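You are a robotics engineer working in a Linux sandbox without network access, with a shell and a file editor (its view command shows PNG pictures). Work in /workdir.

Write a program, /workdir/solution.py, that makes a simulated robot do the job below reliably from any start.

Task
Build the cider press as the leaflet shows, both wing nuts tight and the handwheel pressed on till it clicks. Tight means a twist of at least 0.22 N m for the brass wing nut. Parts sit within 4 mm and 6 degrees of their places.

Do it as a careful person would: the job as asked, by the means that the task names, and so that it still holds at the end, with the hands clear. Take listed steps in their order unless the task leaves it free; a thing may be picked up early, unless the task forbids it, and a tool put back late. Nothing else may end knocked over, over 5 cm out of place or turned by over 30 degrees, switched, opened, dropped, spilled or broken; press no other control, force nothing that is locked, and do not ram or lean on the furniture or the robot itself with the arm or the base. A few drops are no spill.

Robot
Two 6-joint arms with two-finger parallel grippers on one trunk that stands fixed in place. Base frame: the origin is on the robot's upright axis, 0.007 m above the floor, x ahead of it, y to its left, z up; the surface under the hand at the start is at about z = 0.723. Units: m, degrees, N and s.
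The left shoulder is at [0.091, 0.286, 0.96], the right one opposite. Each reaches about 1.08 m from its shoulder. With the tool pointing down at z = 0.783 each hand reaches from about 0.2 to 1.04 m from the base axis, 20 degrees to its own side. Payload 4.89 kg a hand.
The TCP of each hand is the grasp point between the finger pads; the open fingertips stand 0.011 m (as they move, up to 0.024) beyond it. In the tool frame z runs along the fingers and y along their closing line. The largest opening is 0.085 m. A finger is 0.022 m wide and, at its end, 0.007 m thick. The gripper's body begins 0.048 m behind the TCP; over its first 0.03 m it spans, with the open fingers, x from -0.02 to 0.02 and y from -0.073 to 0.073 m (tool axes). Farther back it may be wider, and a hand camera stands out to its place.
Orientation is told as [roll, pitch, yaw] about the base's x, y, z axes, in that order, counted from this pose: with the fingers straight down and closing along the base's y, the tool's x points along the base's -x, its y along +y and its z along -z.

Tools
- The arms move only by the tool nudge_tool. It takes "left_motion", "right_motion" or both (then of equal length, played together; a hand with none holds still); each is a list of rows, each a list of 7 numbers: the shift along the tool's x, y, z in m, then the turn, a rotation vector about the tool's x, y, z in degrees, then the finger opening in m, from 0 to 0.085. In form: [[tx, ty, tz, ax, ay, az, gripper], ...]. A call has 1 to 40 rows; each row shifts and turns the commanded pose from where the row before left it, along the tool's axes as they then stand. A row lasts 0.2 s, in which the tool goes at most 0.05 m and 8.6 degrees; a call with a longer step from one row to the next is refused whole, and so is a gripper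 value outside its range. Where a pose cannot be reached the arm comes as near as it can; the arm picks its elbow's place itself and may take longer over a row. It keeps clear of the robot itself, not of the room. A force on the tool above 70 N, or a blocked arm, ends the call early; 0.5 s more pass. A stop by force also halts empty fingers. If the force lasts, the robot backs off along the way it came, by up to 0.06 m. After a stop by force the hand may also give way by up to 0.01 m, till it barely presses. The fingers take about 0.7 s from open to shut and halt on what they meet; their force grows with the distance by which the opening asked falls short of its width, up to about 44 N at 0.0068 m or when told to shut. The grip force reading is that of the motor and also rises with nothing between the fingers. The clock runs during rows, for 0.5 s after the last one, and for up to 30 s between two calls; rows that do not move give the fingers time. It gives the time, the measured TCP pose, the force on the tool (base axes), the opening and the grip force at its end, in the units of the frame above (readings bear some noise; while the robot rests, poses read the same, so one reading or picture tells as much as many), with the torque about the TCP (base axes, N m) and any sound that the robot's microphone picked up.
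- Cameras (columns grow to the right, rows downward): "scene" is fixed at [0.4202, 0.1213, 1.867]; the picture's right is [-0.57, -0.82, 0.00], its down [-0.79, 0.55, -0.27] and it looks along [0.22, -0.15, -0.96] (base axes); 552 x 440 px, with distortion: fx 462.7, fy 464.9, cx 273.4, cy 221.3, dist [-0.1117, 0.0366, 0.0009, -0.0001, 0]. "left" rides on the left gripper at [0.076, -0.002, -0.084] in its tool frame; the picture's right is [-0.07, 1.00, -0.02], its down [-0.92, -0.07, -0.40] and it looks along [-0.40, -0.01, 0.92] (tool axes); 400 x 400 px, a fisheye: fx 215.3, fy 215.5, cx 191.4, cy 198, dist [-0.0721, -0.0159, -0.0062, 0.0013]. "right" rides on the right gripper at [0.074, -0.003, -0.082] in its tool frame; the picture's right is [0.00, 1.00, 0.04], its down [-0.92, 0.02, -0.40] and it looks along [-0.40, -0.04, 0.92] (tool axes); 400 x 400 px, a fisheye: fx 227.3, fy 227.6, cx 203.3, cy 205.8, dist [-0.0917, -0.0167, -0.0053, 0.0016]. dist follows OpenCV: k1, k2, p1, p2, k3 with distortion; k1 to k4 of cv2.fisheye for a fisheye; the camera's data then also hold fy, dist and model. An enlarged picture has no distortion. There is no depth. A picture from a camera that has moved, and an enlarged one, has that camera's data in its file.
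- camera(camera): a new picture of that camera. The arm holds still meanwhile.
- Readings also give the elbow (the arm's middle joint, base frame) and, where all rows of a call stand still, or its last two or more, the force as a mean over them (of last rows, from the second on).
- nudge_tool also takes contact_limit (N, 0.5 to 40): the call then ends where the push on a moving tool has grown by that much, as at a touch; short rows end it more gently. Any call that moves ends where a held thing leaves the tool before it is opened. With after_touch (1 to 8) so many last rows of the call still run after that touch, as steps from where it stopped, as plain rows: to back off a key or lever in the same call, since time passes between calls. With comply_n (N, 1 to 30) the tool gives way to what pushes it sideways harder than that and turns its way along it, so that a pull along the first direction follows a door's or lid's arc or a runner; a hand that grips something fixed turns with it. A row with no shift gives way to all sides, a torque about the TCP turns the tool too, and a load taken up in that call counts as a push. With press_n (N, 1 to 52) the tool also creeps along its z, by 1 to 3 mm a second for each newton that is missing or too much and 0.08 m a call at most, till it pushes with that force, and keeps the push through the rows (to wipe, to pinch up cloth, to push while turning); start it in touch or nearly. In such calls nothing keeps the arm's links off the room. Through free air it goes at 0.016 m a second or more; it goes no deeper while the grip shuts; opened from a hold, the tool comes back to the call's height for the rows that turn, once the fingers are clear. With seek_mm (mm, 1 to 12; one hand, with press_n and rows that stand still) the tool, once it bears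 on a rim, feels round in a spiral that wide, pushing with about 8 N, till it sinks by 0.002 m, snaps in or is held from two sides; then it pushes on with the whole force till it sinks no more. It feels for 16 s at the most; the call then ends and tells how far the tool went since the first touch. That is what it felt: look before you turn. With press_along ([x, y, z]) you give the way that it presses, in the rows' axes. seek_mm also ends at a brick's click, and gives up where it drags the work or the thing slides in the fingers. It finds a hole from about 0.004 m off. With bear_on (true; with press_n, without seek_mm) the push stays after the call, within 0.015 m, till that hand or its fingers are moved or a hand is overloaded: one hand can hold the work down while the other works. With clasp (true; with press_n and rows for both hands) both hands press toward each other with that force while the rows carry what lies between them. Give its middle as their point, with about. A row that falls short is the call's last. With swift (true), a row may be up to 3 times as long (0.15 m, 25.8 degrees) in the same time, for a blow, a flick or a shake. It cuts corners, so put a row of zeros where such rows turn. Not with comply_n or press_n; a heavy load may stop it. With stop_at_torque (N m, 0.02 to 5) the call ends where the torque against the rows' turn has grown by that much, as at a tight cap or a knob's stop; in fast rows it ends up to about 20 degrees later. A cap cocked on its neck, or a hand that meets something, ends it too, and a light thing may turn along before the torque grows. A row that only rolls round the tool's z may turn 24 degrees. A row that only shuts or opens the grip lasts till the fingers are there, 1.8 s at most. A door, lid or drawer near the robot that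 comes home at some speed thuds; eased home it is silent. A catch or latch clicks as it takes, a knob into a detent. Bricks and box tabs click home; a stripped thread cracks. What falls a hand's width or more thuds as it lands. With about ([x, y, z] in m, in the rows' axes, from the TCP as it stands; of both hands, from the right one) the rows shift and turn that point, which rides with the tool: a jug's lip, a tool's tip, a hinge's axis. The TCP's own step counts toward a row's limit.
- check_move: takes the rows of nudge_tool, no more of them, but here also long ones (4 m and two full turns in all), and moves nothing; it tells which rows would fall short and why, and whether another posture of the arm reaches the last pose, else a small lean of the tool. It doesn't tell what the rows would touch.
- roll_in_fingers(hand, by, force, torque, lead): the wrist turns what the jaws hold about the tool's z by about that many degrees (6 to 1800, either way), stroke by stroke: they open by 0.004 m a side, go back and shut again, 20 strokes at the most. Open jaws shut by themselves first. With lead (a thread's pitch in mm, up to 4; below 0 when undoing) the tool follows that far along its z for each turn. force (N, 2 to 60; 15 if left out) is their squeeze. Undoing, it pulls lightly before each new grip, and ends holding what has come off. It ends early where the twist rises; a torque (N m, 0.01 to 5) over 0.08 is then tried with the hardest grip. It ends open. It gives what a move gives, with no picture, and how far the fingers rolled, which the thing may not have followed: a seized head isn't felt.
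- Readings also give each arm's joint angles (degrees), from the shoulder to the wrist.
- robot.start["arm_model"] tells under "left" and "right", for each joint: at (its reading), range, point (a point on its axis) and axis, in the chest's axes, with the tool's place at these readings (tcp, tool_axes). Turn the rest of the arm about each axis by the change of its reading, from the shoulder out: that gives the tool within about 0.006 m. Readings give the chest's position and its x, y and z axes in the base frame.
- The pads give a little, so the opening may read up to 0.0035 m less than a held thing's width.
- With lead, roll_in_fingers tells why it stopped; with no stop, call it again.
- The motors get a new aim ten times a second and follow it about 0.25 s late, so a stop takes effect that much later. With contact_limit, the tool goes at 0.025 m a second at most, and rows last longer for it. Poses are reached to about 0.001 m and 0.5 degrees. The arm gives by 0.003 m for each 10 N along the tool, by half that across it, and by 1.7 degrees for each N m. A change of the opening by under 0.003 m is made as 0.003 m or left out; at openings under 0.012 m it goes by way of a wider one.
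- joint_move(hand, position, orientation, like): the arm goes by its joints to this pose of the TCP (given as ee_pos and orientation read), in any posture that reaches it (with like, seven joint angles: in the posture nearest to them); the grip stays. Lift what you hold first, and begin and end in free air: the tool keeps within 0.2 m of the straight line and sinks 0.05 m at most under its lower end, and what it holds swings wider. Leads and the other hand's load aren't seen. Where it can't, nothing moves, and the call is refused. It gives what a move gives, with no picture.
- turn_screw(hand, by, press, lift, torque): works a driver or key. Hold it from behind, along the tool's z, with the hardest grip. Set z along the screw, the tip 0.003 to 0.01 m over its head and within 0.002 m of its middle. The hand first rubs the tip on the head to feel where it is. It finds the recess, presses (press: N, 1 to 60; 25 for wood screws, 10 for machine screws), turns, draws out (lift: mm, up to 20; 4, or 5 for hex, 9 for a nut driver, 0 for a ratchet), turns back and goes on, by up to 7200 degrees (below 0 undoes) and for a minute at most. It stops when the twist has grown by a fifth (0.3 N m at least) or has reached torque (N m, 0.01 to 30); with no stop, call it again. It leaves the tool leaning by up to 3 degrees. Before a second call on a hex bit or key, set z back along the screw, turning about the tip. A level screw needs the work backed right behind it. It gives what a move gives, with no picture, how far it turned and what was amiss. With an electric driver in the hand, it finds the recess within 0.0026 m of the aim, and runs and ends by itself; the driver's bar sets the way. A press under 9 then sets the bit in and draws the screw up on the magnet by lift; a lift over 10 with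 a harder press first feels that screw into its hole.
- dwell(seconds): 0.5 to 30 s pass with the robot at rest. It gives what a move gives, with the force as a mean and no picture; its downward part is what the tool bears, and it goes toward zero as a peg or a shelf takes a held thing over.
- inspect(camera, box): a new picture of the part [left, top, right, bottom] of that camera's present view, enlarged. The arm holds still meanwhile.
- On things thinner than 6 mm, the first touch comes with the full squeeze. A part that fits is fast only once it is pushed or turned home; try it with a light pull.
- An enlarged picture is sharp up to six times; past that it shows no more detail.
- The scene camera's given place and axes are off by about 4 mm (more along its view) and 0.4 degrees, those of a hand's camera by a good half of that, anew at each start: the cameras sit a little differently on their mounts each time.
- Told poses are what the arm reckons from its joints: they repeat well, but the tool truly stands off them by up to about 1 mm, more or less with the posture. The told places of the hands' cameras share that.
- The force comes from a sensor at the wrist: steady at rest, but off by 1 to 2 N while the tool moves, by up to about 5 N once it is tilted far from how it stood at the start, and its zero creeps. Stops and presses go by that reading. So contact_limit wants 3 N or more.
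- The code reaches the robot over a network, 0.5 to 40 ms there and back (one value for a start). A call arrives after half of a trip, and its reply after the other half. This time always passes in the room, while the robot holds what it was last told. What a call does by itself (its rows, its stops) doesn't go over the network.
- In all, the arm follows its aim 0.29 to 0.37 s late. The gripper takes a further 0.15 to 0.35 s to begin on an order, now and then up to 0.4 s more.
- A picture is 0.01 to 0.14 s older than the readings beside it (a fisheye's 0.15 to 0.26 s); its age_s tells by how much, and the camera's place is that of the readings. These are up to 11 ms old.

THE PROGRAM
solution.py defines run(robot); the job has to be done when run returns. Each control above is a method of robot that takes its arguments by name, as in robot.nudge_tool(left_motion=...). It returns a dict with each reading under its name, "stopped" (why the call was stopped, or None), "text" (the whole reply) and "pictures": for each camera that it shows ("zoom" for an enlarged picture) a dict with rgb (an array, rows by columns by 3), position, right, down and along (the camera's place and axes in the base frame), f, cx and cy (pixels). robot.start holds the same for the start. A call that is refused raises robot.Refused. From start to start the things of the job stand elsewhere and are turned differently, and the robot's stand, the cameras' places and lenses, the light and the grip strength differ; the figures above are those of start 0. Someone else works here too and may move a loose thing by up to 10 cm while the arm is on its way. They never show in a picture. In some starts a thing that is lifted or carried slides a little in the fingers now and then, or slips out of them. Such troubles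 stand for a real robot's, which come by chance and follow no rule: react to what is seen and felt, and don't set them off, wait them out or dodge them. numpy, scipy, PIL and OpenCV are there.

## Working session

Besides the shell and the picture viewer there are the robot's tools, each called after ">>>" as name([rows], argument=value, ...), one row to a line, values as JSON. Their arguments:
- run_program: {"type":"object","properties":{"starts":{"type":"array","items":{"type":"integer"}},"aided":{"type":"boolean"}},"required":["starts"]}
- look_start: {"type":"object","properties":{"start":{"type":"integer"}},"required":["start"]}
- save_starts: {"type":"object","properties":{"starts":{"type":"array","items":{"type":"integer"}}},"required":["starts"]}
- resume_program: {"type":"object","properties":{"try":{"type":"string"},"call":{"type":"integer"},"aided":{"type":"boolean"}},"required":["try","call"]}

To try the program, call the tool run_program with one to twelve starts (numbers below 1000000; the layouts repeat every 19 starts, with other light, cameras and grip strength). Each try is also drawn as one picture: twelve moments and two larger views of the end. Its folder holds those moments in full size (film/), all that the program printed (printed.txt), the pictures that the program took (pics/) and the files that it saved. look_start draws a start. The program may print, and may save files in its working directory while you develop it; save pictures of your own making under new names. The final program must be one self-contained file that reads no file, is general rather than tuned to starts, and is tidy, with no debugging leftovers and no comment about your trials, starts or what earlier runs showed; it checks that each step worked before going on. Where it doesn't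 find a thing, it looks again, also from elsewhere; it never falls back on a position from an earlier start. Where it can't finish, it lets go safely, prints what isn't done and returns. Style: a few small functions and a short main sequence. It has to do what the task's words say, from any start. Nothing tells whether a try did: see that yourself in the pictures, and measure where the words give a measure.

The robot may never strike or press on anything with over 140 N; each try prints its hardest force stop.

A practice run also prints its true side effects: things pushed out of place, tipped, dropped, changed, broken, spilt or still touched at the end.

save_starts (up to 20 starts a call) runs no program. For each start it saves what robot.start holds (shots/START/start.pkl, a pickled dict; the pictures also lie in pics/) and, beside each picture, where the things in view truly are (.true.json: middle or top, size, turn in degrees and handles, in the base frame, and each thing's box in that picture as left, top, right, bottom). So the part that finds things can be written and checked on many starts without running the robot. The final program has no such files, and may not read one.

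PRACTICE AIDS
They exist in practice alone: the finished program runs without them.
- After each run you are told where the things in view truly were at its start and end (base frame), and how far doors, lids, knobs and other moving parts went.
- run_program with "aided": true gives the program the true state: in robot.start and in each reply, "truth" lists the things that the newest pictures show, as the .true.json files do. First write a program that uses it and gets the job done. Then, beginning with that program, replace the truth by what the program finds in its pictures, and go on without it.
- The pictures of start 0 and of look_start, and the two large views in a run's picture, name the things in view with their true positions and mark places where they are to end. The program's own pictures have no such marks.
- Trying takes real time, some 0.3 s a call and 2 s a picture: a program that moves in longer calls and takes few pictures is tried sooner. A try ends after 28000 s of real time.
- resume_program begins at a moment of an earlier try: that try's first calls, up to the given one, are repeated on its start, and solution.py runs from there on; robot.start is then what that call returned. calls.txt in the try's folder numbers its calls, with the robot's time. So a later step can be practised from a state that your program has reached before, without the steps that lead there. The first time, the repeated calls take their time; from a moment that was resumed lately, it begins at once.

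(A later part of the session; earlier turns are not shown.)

View /workdir/v/m.png

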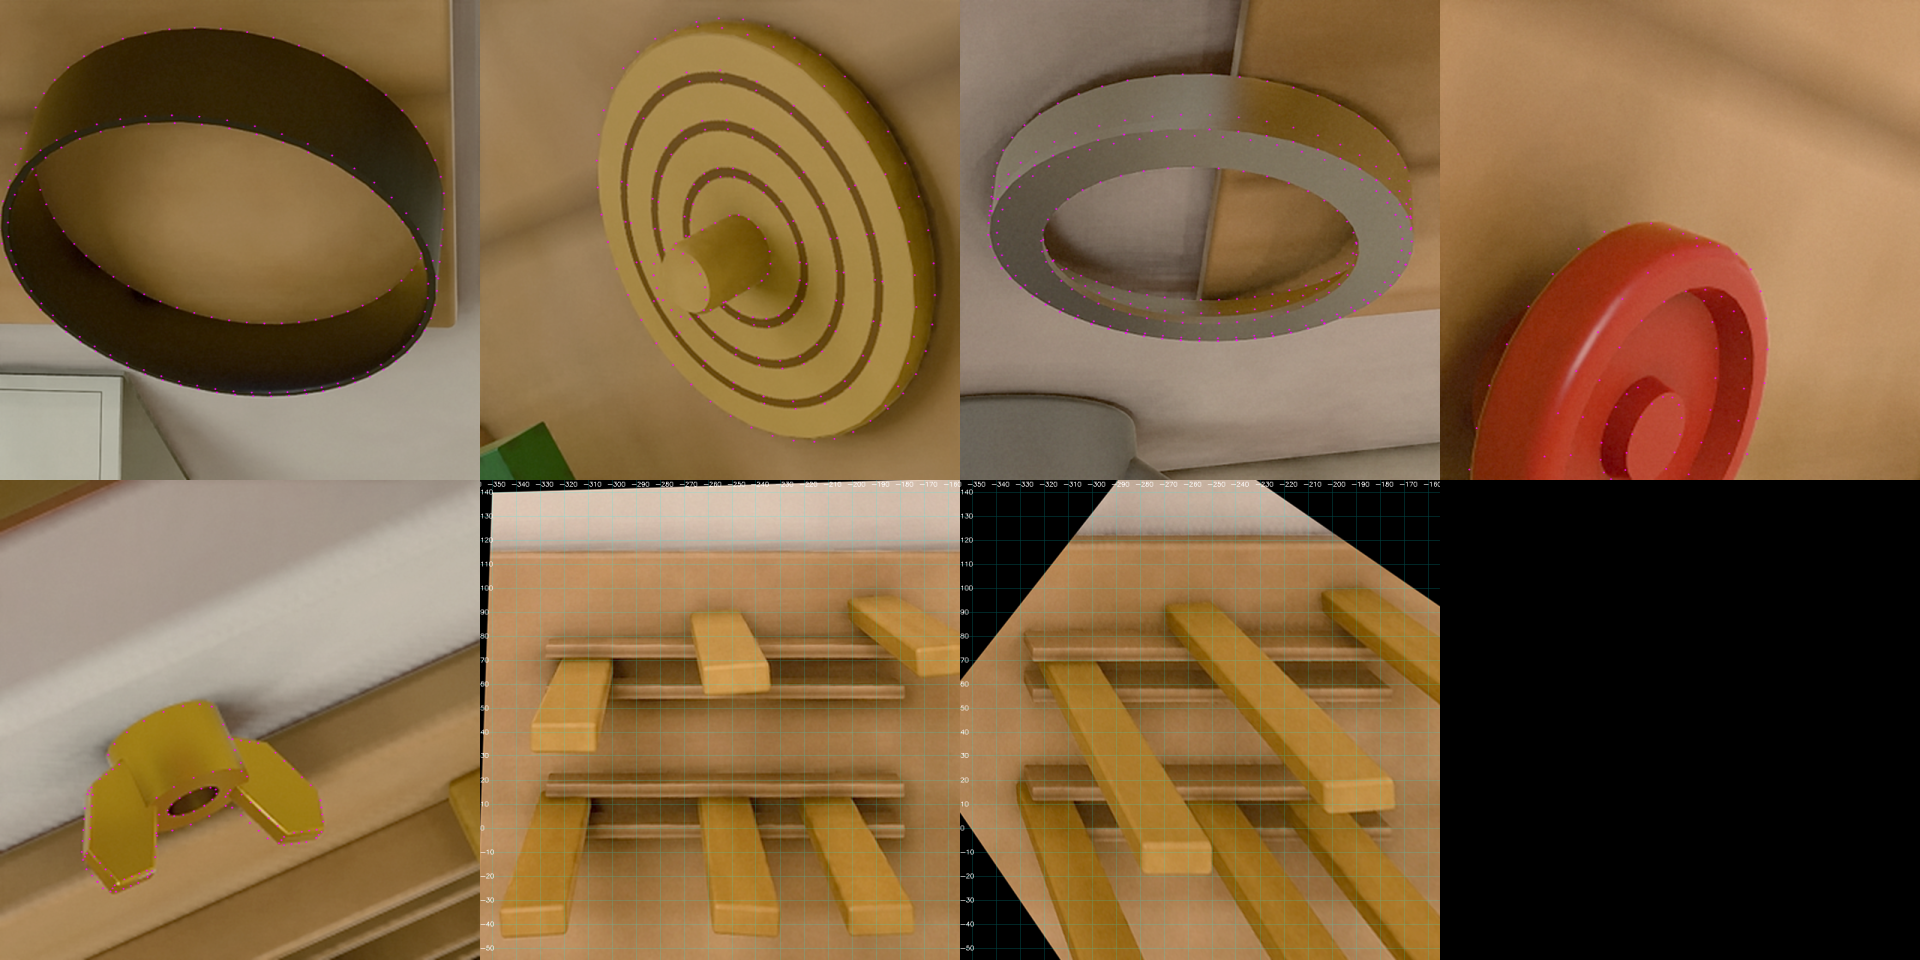

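```bash
cd /workdir && ls && cat build.sh && for f in src/*.py; do echo "#### $f"; cat $f; done
```

```text
__pycache__
build.sh
cal0.pkl
cal7.pkl
cal7.py
dbg.py
dev.py
e1.py
e2.py
meas.py
mk.sh
mont.py
pics
runs
shots
solution.py
src
start0
t1.py
t2.py
t3.py
t4.py
t5.py
t6.py
t7.py
truth.pkl
v
xfit.py
xlib.py
#!/bin/bash
cd /workdir; cat src/[0-8]*.py "$@" > solution.py; python3 -m py_compile solution.py
#### src/10_geometry.py
"""Builds the cider press of the leaflet. Lengths are in mm, angles in degrees, poses are 4 x 4 matrices."""
from itertools import product

import cv2
import numpy as np
from numpy.linalg import inv, norm
from scipy.optimize import linear_sum_assignment
from scipy.spatial.transform import Rotation


# ---------------------------------------------------------------- geometry

X, Y, Z = np.eye(3)


def unit(v):
    return v / (norm(v, axis=-1, keepdims=True) + 1e-12)


def shift(v):
    pose = np.eye(4)
    pose[:3, 3] = v
    return pose


def turn(rotation_vector):
    pose = np.eye(4)
    pose[:3, :3] = cv2.Rodrigues(np.radians(np.asarray(rotation_vector, float)))[0]
    return pose


def twist(v):
    """The pose of a shift (first three numbers) and a rotation vector (last three)."""
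    return shift(v[:3]) @ turn(v[3:6])


def untwist(pose):
    return np.r_[pose[:3, 3], Rotation.from_matrix(pose[:3, :3]).as_rotvec(degrees=True)]


def frame(origin, z, x):
    """The pose with this z axis whose x axis is as near to x as can be."""
    pose = shift(origin)
    y = unit(np.cross(z, x))
    pose[:3, :3] = np.c_[np.cross(y, unit(z)), y, unit(z)]
    return pose


def apply(pose, points):
    return np.asarray(points, float) @ pose[:3, :3].T + pose[:3, 3]


def polar(degrees):
    a = np.radians(degrees)
    return np.stack([np.cos(a), np.sin(a), 0 * a], -1)


def heading(v):
    return np.degrees(np.arctan2(v[1], v[0]))


def angle(a, b):
    return np.degrees(np.arccos(np.clip(unit(a) @ unit(b), -1, 1)))


#### src/20_vision.py
# ---------------------------------------------------------------- pictures
# An outline is an array with one row for each point on an edge: the point, the edge's direction, and
# 1 where the left side of the edge is known to be the brighter one (else 0).

def line(a, b, count, bright_left=0):
    a, b = np.asarray(a, float), np.asarray(b, float)
    along = (np.arange(count)[:, None] + 1) / (count + 1)
    return np.c_[a + along * (b - a), np.tile(unit(b - a), (count, 1)), np.full(count, bright_left)]


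def circle(radius, z, count, bright_inside=0, start=0, span=360):
    a = start + (np.arange(count) + 0.5) * span / count
    way = -1 if bright_inside < 0 else 1
    return np.c_[radius * polar(a) + z * Z, way * polar(a + 90), np.full(count, abs(bright_inside))]


def moved(pose, outline):
    return np.c_[apply(pose, outline[:, :3]), outline[:, 3:6] @ pose[:3, :3].T, outline[:, 6]]


def scaled(scale, outline):
    return outline * [scale, scale, scale, 1, 1, 1, 1]


class View:
    """A picture with its camera; fix corrects the told pose of the camera."""

    def __init__(self, picture, fix=np.eye(4)):
        self.lens = picture
        self.pose = frame(1000 * np.array(picture["position"]), picture["along"], picture["right"]) @ fix
        self.eye = self.pose[:3, 3]
        self.rgb = cv2.GaussianBlur(np.asarray(picture["rgb"], np.float32), (0, 0), 0.8)
        self.clear = np.ones(self.rgb.shape[:2], np.float32)

    def project(self, points):
        return project(self.lens, self.pose, points)

    def sample(self, image, pixels):
        return cv2.remap(image, pixels.astype(np.float32), None, cv2.INTER_LINEAR)

    def match(self, outline, reach):
        """For each point, the best edge within reach (mm): its pixel, normal and contrast, and if it is in sight."""
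        pixels = self.project(outline[:, :3])
        along = unit(self.project(outline[:, :3] + 0.1 * outline[:, 3:6]) - pixels)
        left = along[:, ::-1] * [1, -1]
        reach = np.maximum(reach * self.lens["f"] / norm(outline[:, :3] - self.eye, axis=1), 1.5)[:, None]
        steps = np.arange(-np.ceil(reach.max()) - 1, np.ceil(reach.max()) + 1.1, 0.5)
        across = pixels[:, None] + steps[:, None] * left[:, None]
        profile = sum(self.sample(self.rgb, across + k * along[:, None]) for k in (-3, -1, 1, 3)) / 4
        slope, steps = profile[:, 2:] - profile[:, :-2], steps[2:-2]
        slope = norm(slope, axis=2) * np.where((outline[:, 6:] > 0) & (slope.sum(2) < 0), 0, 1)
        before, peak, after = slope[:, :-2], slope[:, 1:-1], slope[:, 2:]
        contrast = peak * (peak >= before) * (peak >= after) * (abs(steps) <= reach)
        contrast = contrast / (norm(profile[:, 2:-2], axis=2) + 30)
        best = np.arange(len(pixels)), np.argmax(np.sqrt(contrast) * np.exp(-0.5 * (steps / reach) ** 2), 1)
        fine = 0.25 * (before - after)[best] / np.minimum((before - 2 * peak + after)[best], -1e-6)
        offset = steps[best[1]] + np.clip(fine, -0.25, 0.25)
        in_sight = self.sample(self.clear, across).min(1) > 0.99
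        return pixels + offset[:, None] * left, left, contrast[best] * in_sight, in_sight


def project(lens, pose, points):
    x, y, z = np.moveaxis((points - pose[:3, 3]) @ pose[:3, :3], -1, 0)
    if lens.get("model") == "fisheye":
        off_axis = np.arctan2(np.hypot(x, y), z)
        gain = off_axis * np.polyval([*lens["dist"][::-1], 1], off_axis ** 2) / (np.hypot(x, y) + 1e-9)
        x, y = x * gain, y * gain
    else:
        x, y = x / np.maximum(z, 1), y / np.maximum(z, 1)
        if lens.get("model") == "radial":
            k1, k2, p1, p2, k3 = lens["dist"]
            r2 = np.minimum(x * x + y * y, 1.5)
            gain = np.polyval([k3, k2, k1, 1], r2) + 2 * (p1 * y + p2 * x)
            x, y = x * gain + p2 * r2, y * gain + p1 * r2
    return np.stack([lens["f"] * x + lens["cx"], lens.get("fy", lens["f"]) * y + lens["cy"]], -1)


def fit(views, outline_of, spread, reaches, start=None):
    """Finds the numbers x (near zero, within about spread) that lay outline_of(x, view) on the pictures' edges.

    Returns x and, for each view, the share of the outline in sight that lies on an edge."""
    spread = np.asarray(spread, float)
    free = np.flatnonzero(spread)
    x = np.zeros(len(spread)) if start is None else np.array(start, float)
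    for reach in reaches:
        slopes, misses, trust = [], [], []
        for view in views:
            outline = outline_of(x, view)
            found, normal, contrast, _ = view.match(outline, reach)
            normal = normal * norm(outline[:, :3] - view.eye, axis=1)[:, None] / view.lens["f"]
            here = view.project(outline[:, :3])
            nearby = [view.project(outline_of(x + 0.001 * step, view)[:, :3]) for step in np.diag(spread)[free]]
            slopes.append(((np.array(nearby) - here) * normal).sum(2).T / 0.001)
            misses.append(((found - here) * normal).sum(1))
            trust.append(np.clip(contrast / 0.03, 0, 1) ** 2)
        slopes, misses, trust = np.vstack(slopes), np.concatenate(misses), np.concatenate(trust)
        step = np.zeros(len(free))
        for tolerance in reach * np.array([1, 0.5, 0.3, 0.2, 0.2]):
            weight = trust / (1 + ((misses - slopes @ step) / tolerance) ** 2) ** 2 / (0.3 + tolerance) ** 2
            weighted = slopes.T * weight
            step = np.linalg.solve(weighted @ slopes + np.eye(len(free)), weighted @ misses - x[free] / spread[free])
        x[free] += step * spread[free]
    return x, [support(view, outline_of(x, view)) for view in views]


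def support(view, outline):
    found, _, contrast, in_sight = view.match(outline, 1.0)
    pixel = norm(outline[:, :3] - view.eye, axis=1) / view.lens["f"]
    near = norm(found - view.project(outline[:, :3]), axis=1) * pixel < np.maximum(0.5, 0.8 * pixel)
    return (near * np.clip(contrast / 0.01 - 0.8, 0, 1)).sum() / max(in_sight.sum(), 0.3 * len(outline))


def ground(centre, half, step):
    """A level grid of points; rows run along x and columns along y."""
    u, v = np.meshgrid(*[np.arange(-h, h + 0.1, step) for h in np.broadcast_to(half, 2)], indexing="ij")
    return centre + np.stack([u, v, 0 * u], -1)


def edge_field(view, grid, blur):
    """The picture's edges on a level grid, as cosine and sine of twice their direction, faint ones weighing less."""
    pixels = view.project(grid)
    rgb = cv2.GaussianBlur(view.sample(view.rgb, pixels), (0, 0), blur)
    du, dv = np.gradient(rgb, axis=(0, 1)) / (norm(rgb, axis=2, keepdims=True) + 30)
    field = np.stack([(dv * dv - du * du).sum(2), -2 * (du * dv).sum(2)])
    in_sight = cv2.erode(view.sample(view.clear, pixels), np.ones((7, 7))) > 0.99
    return (field / (norm(field, axis=0) + 0.008 ** 2) * in_sight).astype(np.float32)


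def scan(views, grid, outlines, count, apart, blur=1.0):
    """The best places on the grid for any of these flat outlines: (score, point, index of the outline)."""
    step = norm(grid[1, 0] - grid[0, 0])
    fields = [edge_field(view, grid, blur) for view in views]
    scores = []
    for outline in outlines:
        cells = np.rint(outline[:, :2] / step).astype(int)
        half = abs(cells).max()
        stencil = np.zeros((2, 2 * half + 1, 2 * half + 1), np.float32)
        for layer, value in zip(stencil, (outline[:, 3] ** 2 - outline[:, 4] ** 2, 2 * outline[:, 3] * outline[:, 4])):
            np.add.at(layer, tuple((cells + half).T), value / len(outline))
        each = [sum(cv2.filter2D(f, -1, s, borderType=cv2.BORDER_CONSTANT) for f, s in zip(field, stencil))
                for field in fields]
        scores.append(np.mean([s + cv2.dilate(s, np.ones((3, 3))) for s in each], 0) / 2)
    which = np.argmax(scores, 0)
    return [(score, grid[cell], which[cell]) for score, cell in peaks(np.max(scores, 0), count, apart / step)]


def peaks(scores, count, apart):
    scores = scores.copy()
    for _ in range(count):
        cell = np.unravel_index(scores.argmax(), scores.shape)
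        yield scores[cell], cell
        cv2.circle(scores, (int(cell[1]), int(cell[0])), int(apart), -9, -1)


def green(rgb):
    return (rgb[..., 1] - np.maximum(rgb[..., 0], rgb[..., 2]) > 0.12 * (rgb[..., 1] + 10)).astype(np.float32)


#### src/30_arm.py
# ---------------------------------------------------------------- arms

DOWN = turn(180 * Y)
OPEN = 85
STRETCH = 805


class Trouble(Exception):
    pass


def tip_depth(opening):
    """How far the fingertips stand beyond the TCP."""
    return np.sqrt(57.15 ** 2 - (opening / 2 - 5.7) ** 2) - 33


class Arm:
    def __init__(self, robot, name):
        self.robot, self.name = robot, name
        self.side = 1 if name == "left" else -1
        self.shoulder = np.array([60, 420 * self.side, 960])
        self.read(robot.start)
        self.aim, self.opening = self.at, min(self.width, OPEN)
        self.lens = robot.start["pictures"][name]
        self.mount, self.fix = inv(self.at) @ View(self.lens).pose, np.eye(4)

    def read(self, reply):
        self.reply = reply
        self.at = shift(1000 * np.array(reply[self.name + "_ee_pos"]))
        self.at[:3, :3] = Rotation.from_euler("xyz", reply[self.name + "_orientation"], degrees=True).as_matrix()
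        self.at = self.at @ DOWN
        self.force = np.array(reply[self.name + "_wrist_force"])
        self.torque = np.array(reply[self.name + "_wrist_torque"])
        self.width = 1000 * reply[self.name + "_width"]

    def wrist(self, point, z):
        """The last wrist joint, the direction in which the wrist reaches it, and the normal of the arm's plane."""
        joint = point - 242 * z
        out = joint - self.shoulder
        plane = polar(heading(out) + self.side * np.degrees(np.arcsin(min(134 / norm(out[:2]), 1))) + 90)
        return joint, unit(np.cross(z, plane)), plane

    def stretch(self, pose):
        """The distance from the shoulder to the end of the forearm."""
        joint, outward, plane = self.wrist(pose[:3, 3], pose[:3, 2])
        return norm(np.cross(joint - 100 * outward - self.shoulder, plane))

    def posed(self, point, z, spin):
        return frame(point, z, -self.wrist(point, z)[1]) @ turn(spin * Z)

    def spin(self, pose):
        """The angle of the last joint."""
        return heading((inv(self.posed(pose[:3, 3], pose[:3, 2], 0)) @ pose)[:3, 0])

    def drawn_in(self, pose):
        """The pose, shifted toward the shoulder as far as needed to be within reach."""
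        inward = unit((self.shoulder - pose[:3, 3]) * [1, 1, 0])
        return next((p for p in (shift(d * inward) @ pose for d in range(0, 500, 5)) if self.stretch(p) < STRETCH), pose)

    def path(self, start, goal, pace):
        """Poses, a row apart, on a straight way that keeps the last joint within its range."""
        ends = np.array([np.r_[pose[:3, 3], pose[:3, 2], self.spin(pose)] for pose in (start, goal)])
        for count in range(int(norm(ends[1, :3] - ends[0, :3]) / pace) + 1, 1000):
            steps = np.linspace(*ends, count + 1)
            poses = [self.posed(s[:3], unit(s[3:6]), s[6]) for s in steps]
            if all(np.trace(a[:3, :3].T @ b[:3, :3]) > 1 + 2 * polar(8.3)[0] for a, b in zip(poses, poses[1:])):
                return poses[1:]

    def play(self, poses, **options):
        """Plays one row for each pose; returns why it was stopped, or None."""
        for first in range(0, len(poses), 40):
            batch = poses[first:first + 40]
            steps = [untwist(inv(a) @ b) for a, b in zip([self.aim] + batch, batch)]
            rows = [np.r_[step[:3] / 1000, step[3:], self.opening / 1000].tolist() for step in steps]
            self.read(self.robot.nudge_tool(**{self.name + "_motion": rows}, **options))
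            gave_way = self.reply["stopped"] or "press_n" in options or "comply_n" in options
            self.aim = self.at if gave_way else batch[-1]
            if self.reply["stopped"]:
                return self.reply["stopped"]

    def move(self, *goals, pace=45, rest=1, **options):
        poses = [self.aim]
        for goal in goals:
            poses += self.path(poses[-1], goal, pace)
        return self.play(poses[1:] + poses[-1:] * rest, **options)

    def grip(self, opening):
        self.opening = float(np.clip(opening, 0, OPEN))
        self.play([self.aim] * 2)

    def look(self, points, margin=5):
        """An enlarged view of these points from where the hand is."""
        return zoom(self.robot, self.name, self.lens, self.at @ self.mount @ self.fix, self.fix, points, margin)

    def viewpoint(self, target, distance, slant=0, aside=0, spin=0):
        """A pose from which the camera sees the target clear of the fingers; slanted more where reach is short."""
        for slant in range(slant, 70, 2):
            pose = turn(heading(target - self.shoulder) * Z) @ turn([aside, -slant, 0]) @ turn(spin * Z)
            eye = target + distance * pose[:3, 2]
            pose = shift(eye) @ pose @ turn(10 * Y) @ DOWN @ shift(-self.mount[:3, 3])
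            if self.stretch(pose) < STRETCH - 10:
                break
        return pose


def zoom(robot, camera, lens, pose, fix, points, margin):
    pixels = project(lens, pose, points)
    pad = margin * lens["f"] / norm(points[0] - pose[:3, 3])
    size = np.array(np.shape(lens["rgb"])[1::-1])
    low = np.clip(pixels.min(0) - pad, 0, size - 30)
    high = np.clip(pixels.max(0) + pad, low + 30, size)
    return View(robot.inspect(camera=camera, box=np.r_[low, high].tolist())["pictures"]["zoom"], fix)


#### src/40_press.py
# ---------------------------------------------------------------- the press's base
# Sizes are those of a press with 100 mm staves; the press at hand is larger or smaller by its scale.
# The base's frame lies on the board under the ring's middle, with y toward the left post.

RING_TOP, POST_OUT, POST_SHOULDER, POST_TIP = 37, 110, 157, 183


def ring_outline():
    """The top edges of the twelve pockets and of the tray round them."""
    inner, near, far, outer, half = 46.3, 50.1, 60.4, 63.8, 10.8
    edges = [((outer, -17), (outer, 17), 4), ((inner, 12), (inner, -12), 4), ((near, -half), (near, half), 4),
             ((far, half), (far, -half), 4), ((near, half), (far, half), 2), ((far, -half), (near, -half), 2)]
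    pocket = np.vstack([line([*a, 0], [*b, 0], count, 1) for a, b, count in edges])
    return np.vstack([moved(turn(a * Z), pocket) for a in range(15, 360, 30)] + [circle(77.3, -2.1, 48, -1)])


def pad_outline():
    """The edges of the open fingers' pads, in the tool's frame."""
    one = np.vstack([line([11, 43.87, 7], [11, 43.87, -24], 10, 1), line([11, 48.94, -24], [11, 48.94, 2], 10, 1),
                     line([-8, 42.5, 11], [8, 42.5, 11], 10, 1), line([-11, 42.5, -22], [-11, 42.5, 7], 10, 1)])
    return np.vstack([one, one * [1, -1, 1, -1, 1, -1, 1]])


RING, PADS = ring_outline(), pad_outline()


def green_disc(views, grid):
    """Where the round green tray is on the grid."""
    step = norm(grid[1, 0] - grid[0, 0])
    radius = norm(ground(np.zeros(3), 96, step), axis=2)
    inside, around = radius < 80, (radius > 85) & (radius < 96)
    stencil = inside / inside.sum() - 0.4 * around / around.sum()
    scores = np.max([cv2.filter2D(green(v.sample(v.rgb, v.project(grid))), -1, stencil) for v in views], 0)
    score, cell = next(peaks(scores, 1, 1))
    if score < 0.5:
        raise Trouble("the press's base is not in sight")
    return grid[cell]


def survey_ring(arm, near, distance):
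    """Corrects the hand camera's mount; returns the pose of the ring's top and the press's scale."""
    views = []
    for slant, aside, spin in ((35, 0, 0), (10, 25, 80), (10, -25, -80), (0, 0, 0)):
        arm.move(arm.viewpoint(near, distance + slant + abs(aside), slant, aside, spin), rest=2)
        if not views:
            arm.fix = arm.fix @ mount_by_pads(arm.look(apply(arm.at, PADS[:, :3])), arm.at)
        views.insert(0, arm.look(near + 85 * polar(np.arange(0, 360, 30))))
    fix, ring, scale = calibrate(views, arm.look(apply(arm.at, PADS[:, :3])), arm.at, *rough_ring(views, near))
    arm.fix = arm.fix @ fix
    return ring, scale


def mount_by_pads(view, tool):
    outline_of = lambda x, v: moved(shift(-view.pose[:3, :3] @ x) @ tool, PADS)
    fits = [fit([view], outline_of, [3, 3, 3], (3, 2, 1.5, 1), start) for start in product((-4, 0, 4), repeat=3)]
    return shift(max(fits, key=lambda found: found[1])[0])


def rough_ring(views, near):
    """The ring as the first view shows it, at the depth and scale on which the other views agree."""
    near = green_disc(views[:1], ground(near, 120, 1.5))
    yaws = np.arange(-15, 15, 2)
    _, near, best = scan(views[:1], ground(near, 100, 1), [moved(turn(a * Z), RING) for a in yaws], 1, 1)[0]
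    ring = shift(near) @ turn(yaws[best] * Z)
    x, _ = fit(views[:1], lambda x, v: moved(ring @ twist(x), RING), [30, 30, 30, 0, 0, 30], (4, 3, 2, 1))
    ring = ring @ twist(x)
    ray = ring[:3, 3] - views[0].eye

    def agreement(scale):
        outline = moved(shift(ray * (scale - 1)) @ ring, scaled(scale, RING))
        return sum(fit([view], lambda x, v: moved(shift(x), outline), [1, 1, 1], (2.5, 1))[1][0] for view in views[1:])

    scale = max(np.arange(0.9, 1.1, 0.008), key=agreement)
    return shift(ray * (scale - 1)) @ ring, scale


def calibrate(views, pads, tool, ring, scale):
    """Fits the error of the camera's mount, the ring's pose and the scale to the views of the ring and of the pads."""
    def outline_of(x, view):
        undo = view.pose @ inv(twist(x[:6])) @ inv(view.pose)
        if view is pads:
            return moved(undo @ tool @ twist(x[13:19]), PADS)
        wander = x[19:].reshape(-1, 3)[views.index(view)]
        return moved(undo @ shift(wander) @ ring @ twist(x[6:12]), scaled(scale + x[12], RING))

    spread = np.r_[[1] * 3, [0.25] * 3, 10, 10, 10, 0, 0, 5, 0.03, [0.1] * 3, [0.05] * 3, [0.25] * 12]
    x, shares = fit(views + [pads], outline_of, spread, (3, 2, 1.5, 1, 0.7))
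    if min(shares) < 0.55:
        raise Trouble("the press's base can't be made out")
    return twist(x[:6]), ring @ twist(x[6:12]), scale + x[12]


#### src/45_shapes.py
# ---------------------------------------------------------------- shapes

class Tube:
    """An upright cylinder, hollow if inner is more than 0."""

    def __init__(self, inner, outer, low, high):
        self.inner, self.outer, self.low, self.high = inner, outer, low, high
        self.edges = np.vstack([circle(r, z, int(12 + 0.7 * r)) for r in (inner, outer) if r for z in (low, high)])
        self.cloud = np.vstack([circle(r, z, int(r) + 1)[:, :3]
                                for r in spaced(inner, outer, 8) for z in spaced(low, high, 8)])

    def holds(self, points):
        radius, z = norm(points[..., :2], axis=-1), points[..., 2]
        return (radius >= self.inner) & (radius < self.outer) & (z > self.low) & (z < self.high)

    def outline(self, eye):
        if self.high - self.low < 8 or norm(eye[:2]) < self.outer + 0.2 * abs(eye[2]):
            return self.edges
        flanks = self.outer * polar(heading(eye) + np.degrees(np.arccos(self.outer / norm(eye[:2]))) * np.array([1, -1]))
        return np.vstack([self.edges] + [line(p + self.low * Z, p + self.high * Z, 4) for p in flanks])


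class Slab:
    """A convex polygon in x and z (corners anticlockwise) with a thickness along y."""

    def __init__(self, corners, thickness):
        self.corners, self.half = np.insert(np.array(corners, float), 1, 0, axis=1), thickness / 2
        following = np.roll(self.corners, -1, axis=0)
        self.outward = unit(np.cross(Y, following - self.corners))
        ends = [(a + y * Y, b + y * Y) for a, b in zip(self.corners, following) for y in (-self.half, self.half)]
        ends += [(a - self.half * Y, a + self.half * Y) for a in self.corners]
        self.edges = np.vstack([line(a, b, int(1.7 * norm(b - a) ** 0.5)) for a, b in ends])
        self.cloud = np.vstack([spaced(a, b, 6) for a, b in ends])

    def holds(self, points):
        within = points @ self.outward.T < (self.corners * self.outward).sum(1)
        return within.all(-1) & (abs(points[..., 1]) < self.half)

    def outline(self, eye):
        return self.edges


def block(length, thickness, low, high):
    return Slab([(-length / 2, low), (length / 2, low), (length / 2, high), (-length / 2, high)], thickness)


def spaced(a, b, gap):
    return np.linspace(a, b, int(np.ceil(norm(np.subtract(b, a)) / gap)) + 1)


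class Shape:
    def __init__(self, scale, solids, marks=()):
        self.scale, self.solids, self.marks = scale, solids, list(marks)
        self.cloud = scale * np.vstack([solid.cloud for solid in solids])
        self.middle = (self.cloud.min(0) + self.cloud.max(0)) / 2

    def outline(self, pose, view):
        """The edges (in the shape's own frame) that it doesn't hide from this view."""
        eye = apply(inv(pose), view.eye) / self.scale
        edges = np.vstack([solid.outline(eye) for solid in self.solids] + self.marks)
        rays = edges[:, None, :3] + np.r_[0.5:8:1, 9:140:2][:, None] * unit(eye - edges[:, None, :3])
        return scaled(self.scale, edges[~np.any([solid.holds(rays).any(1) for solid in self.solids], 0)])

    def refine(self, views, pose, spread, reaches, pivot=None):
        """Fits the pose to the views by shifts and turns in the pivot's axes; returns it and how well it fits."""
        pivot = shift(apply(pose, self.middle)) if pivot is None else pivot
        pose_of = lambda x: pivot @ twist(x) @ inv(pivot) @ pose
        x = np.zeros(6)
        for stage in (reaches, (1.2, 0.8)):
            outlines = {view: self.outline(pose_of(x), view) for view in views}
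            x, shares = fit(views, lambda x, view: moved(pose_of(x), outlines[view]), spread, stage, x)
        return pose_of(x), np.mean(shares)
```

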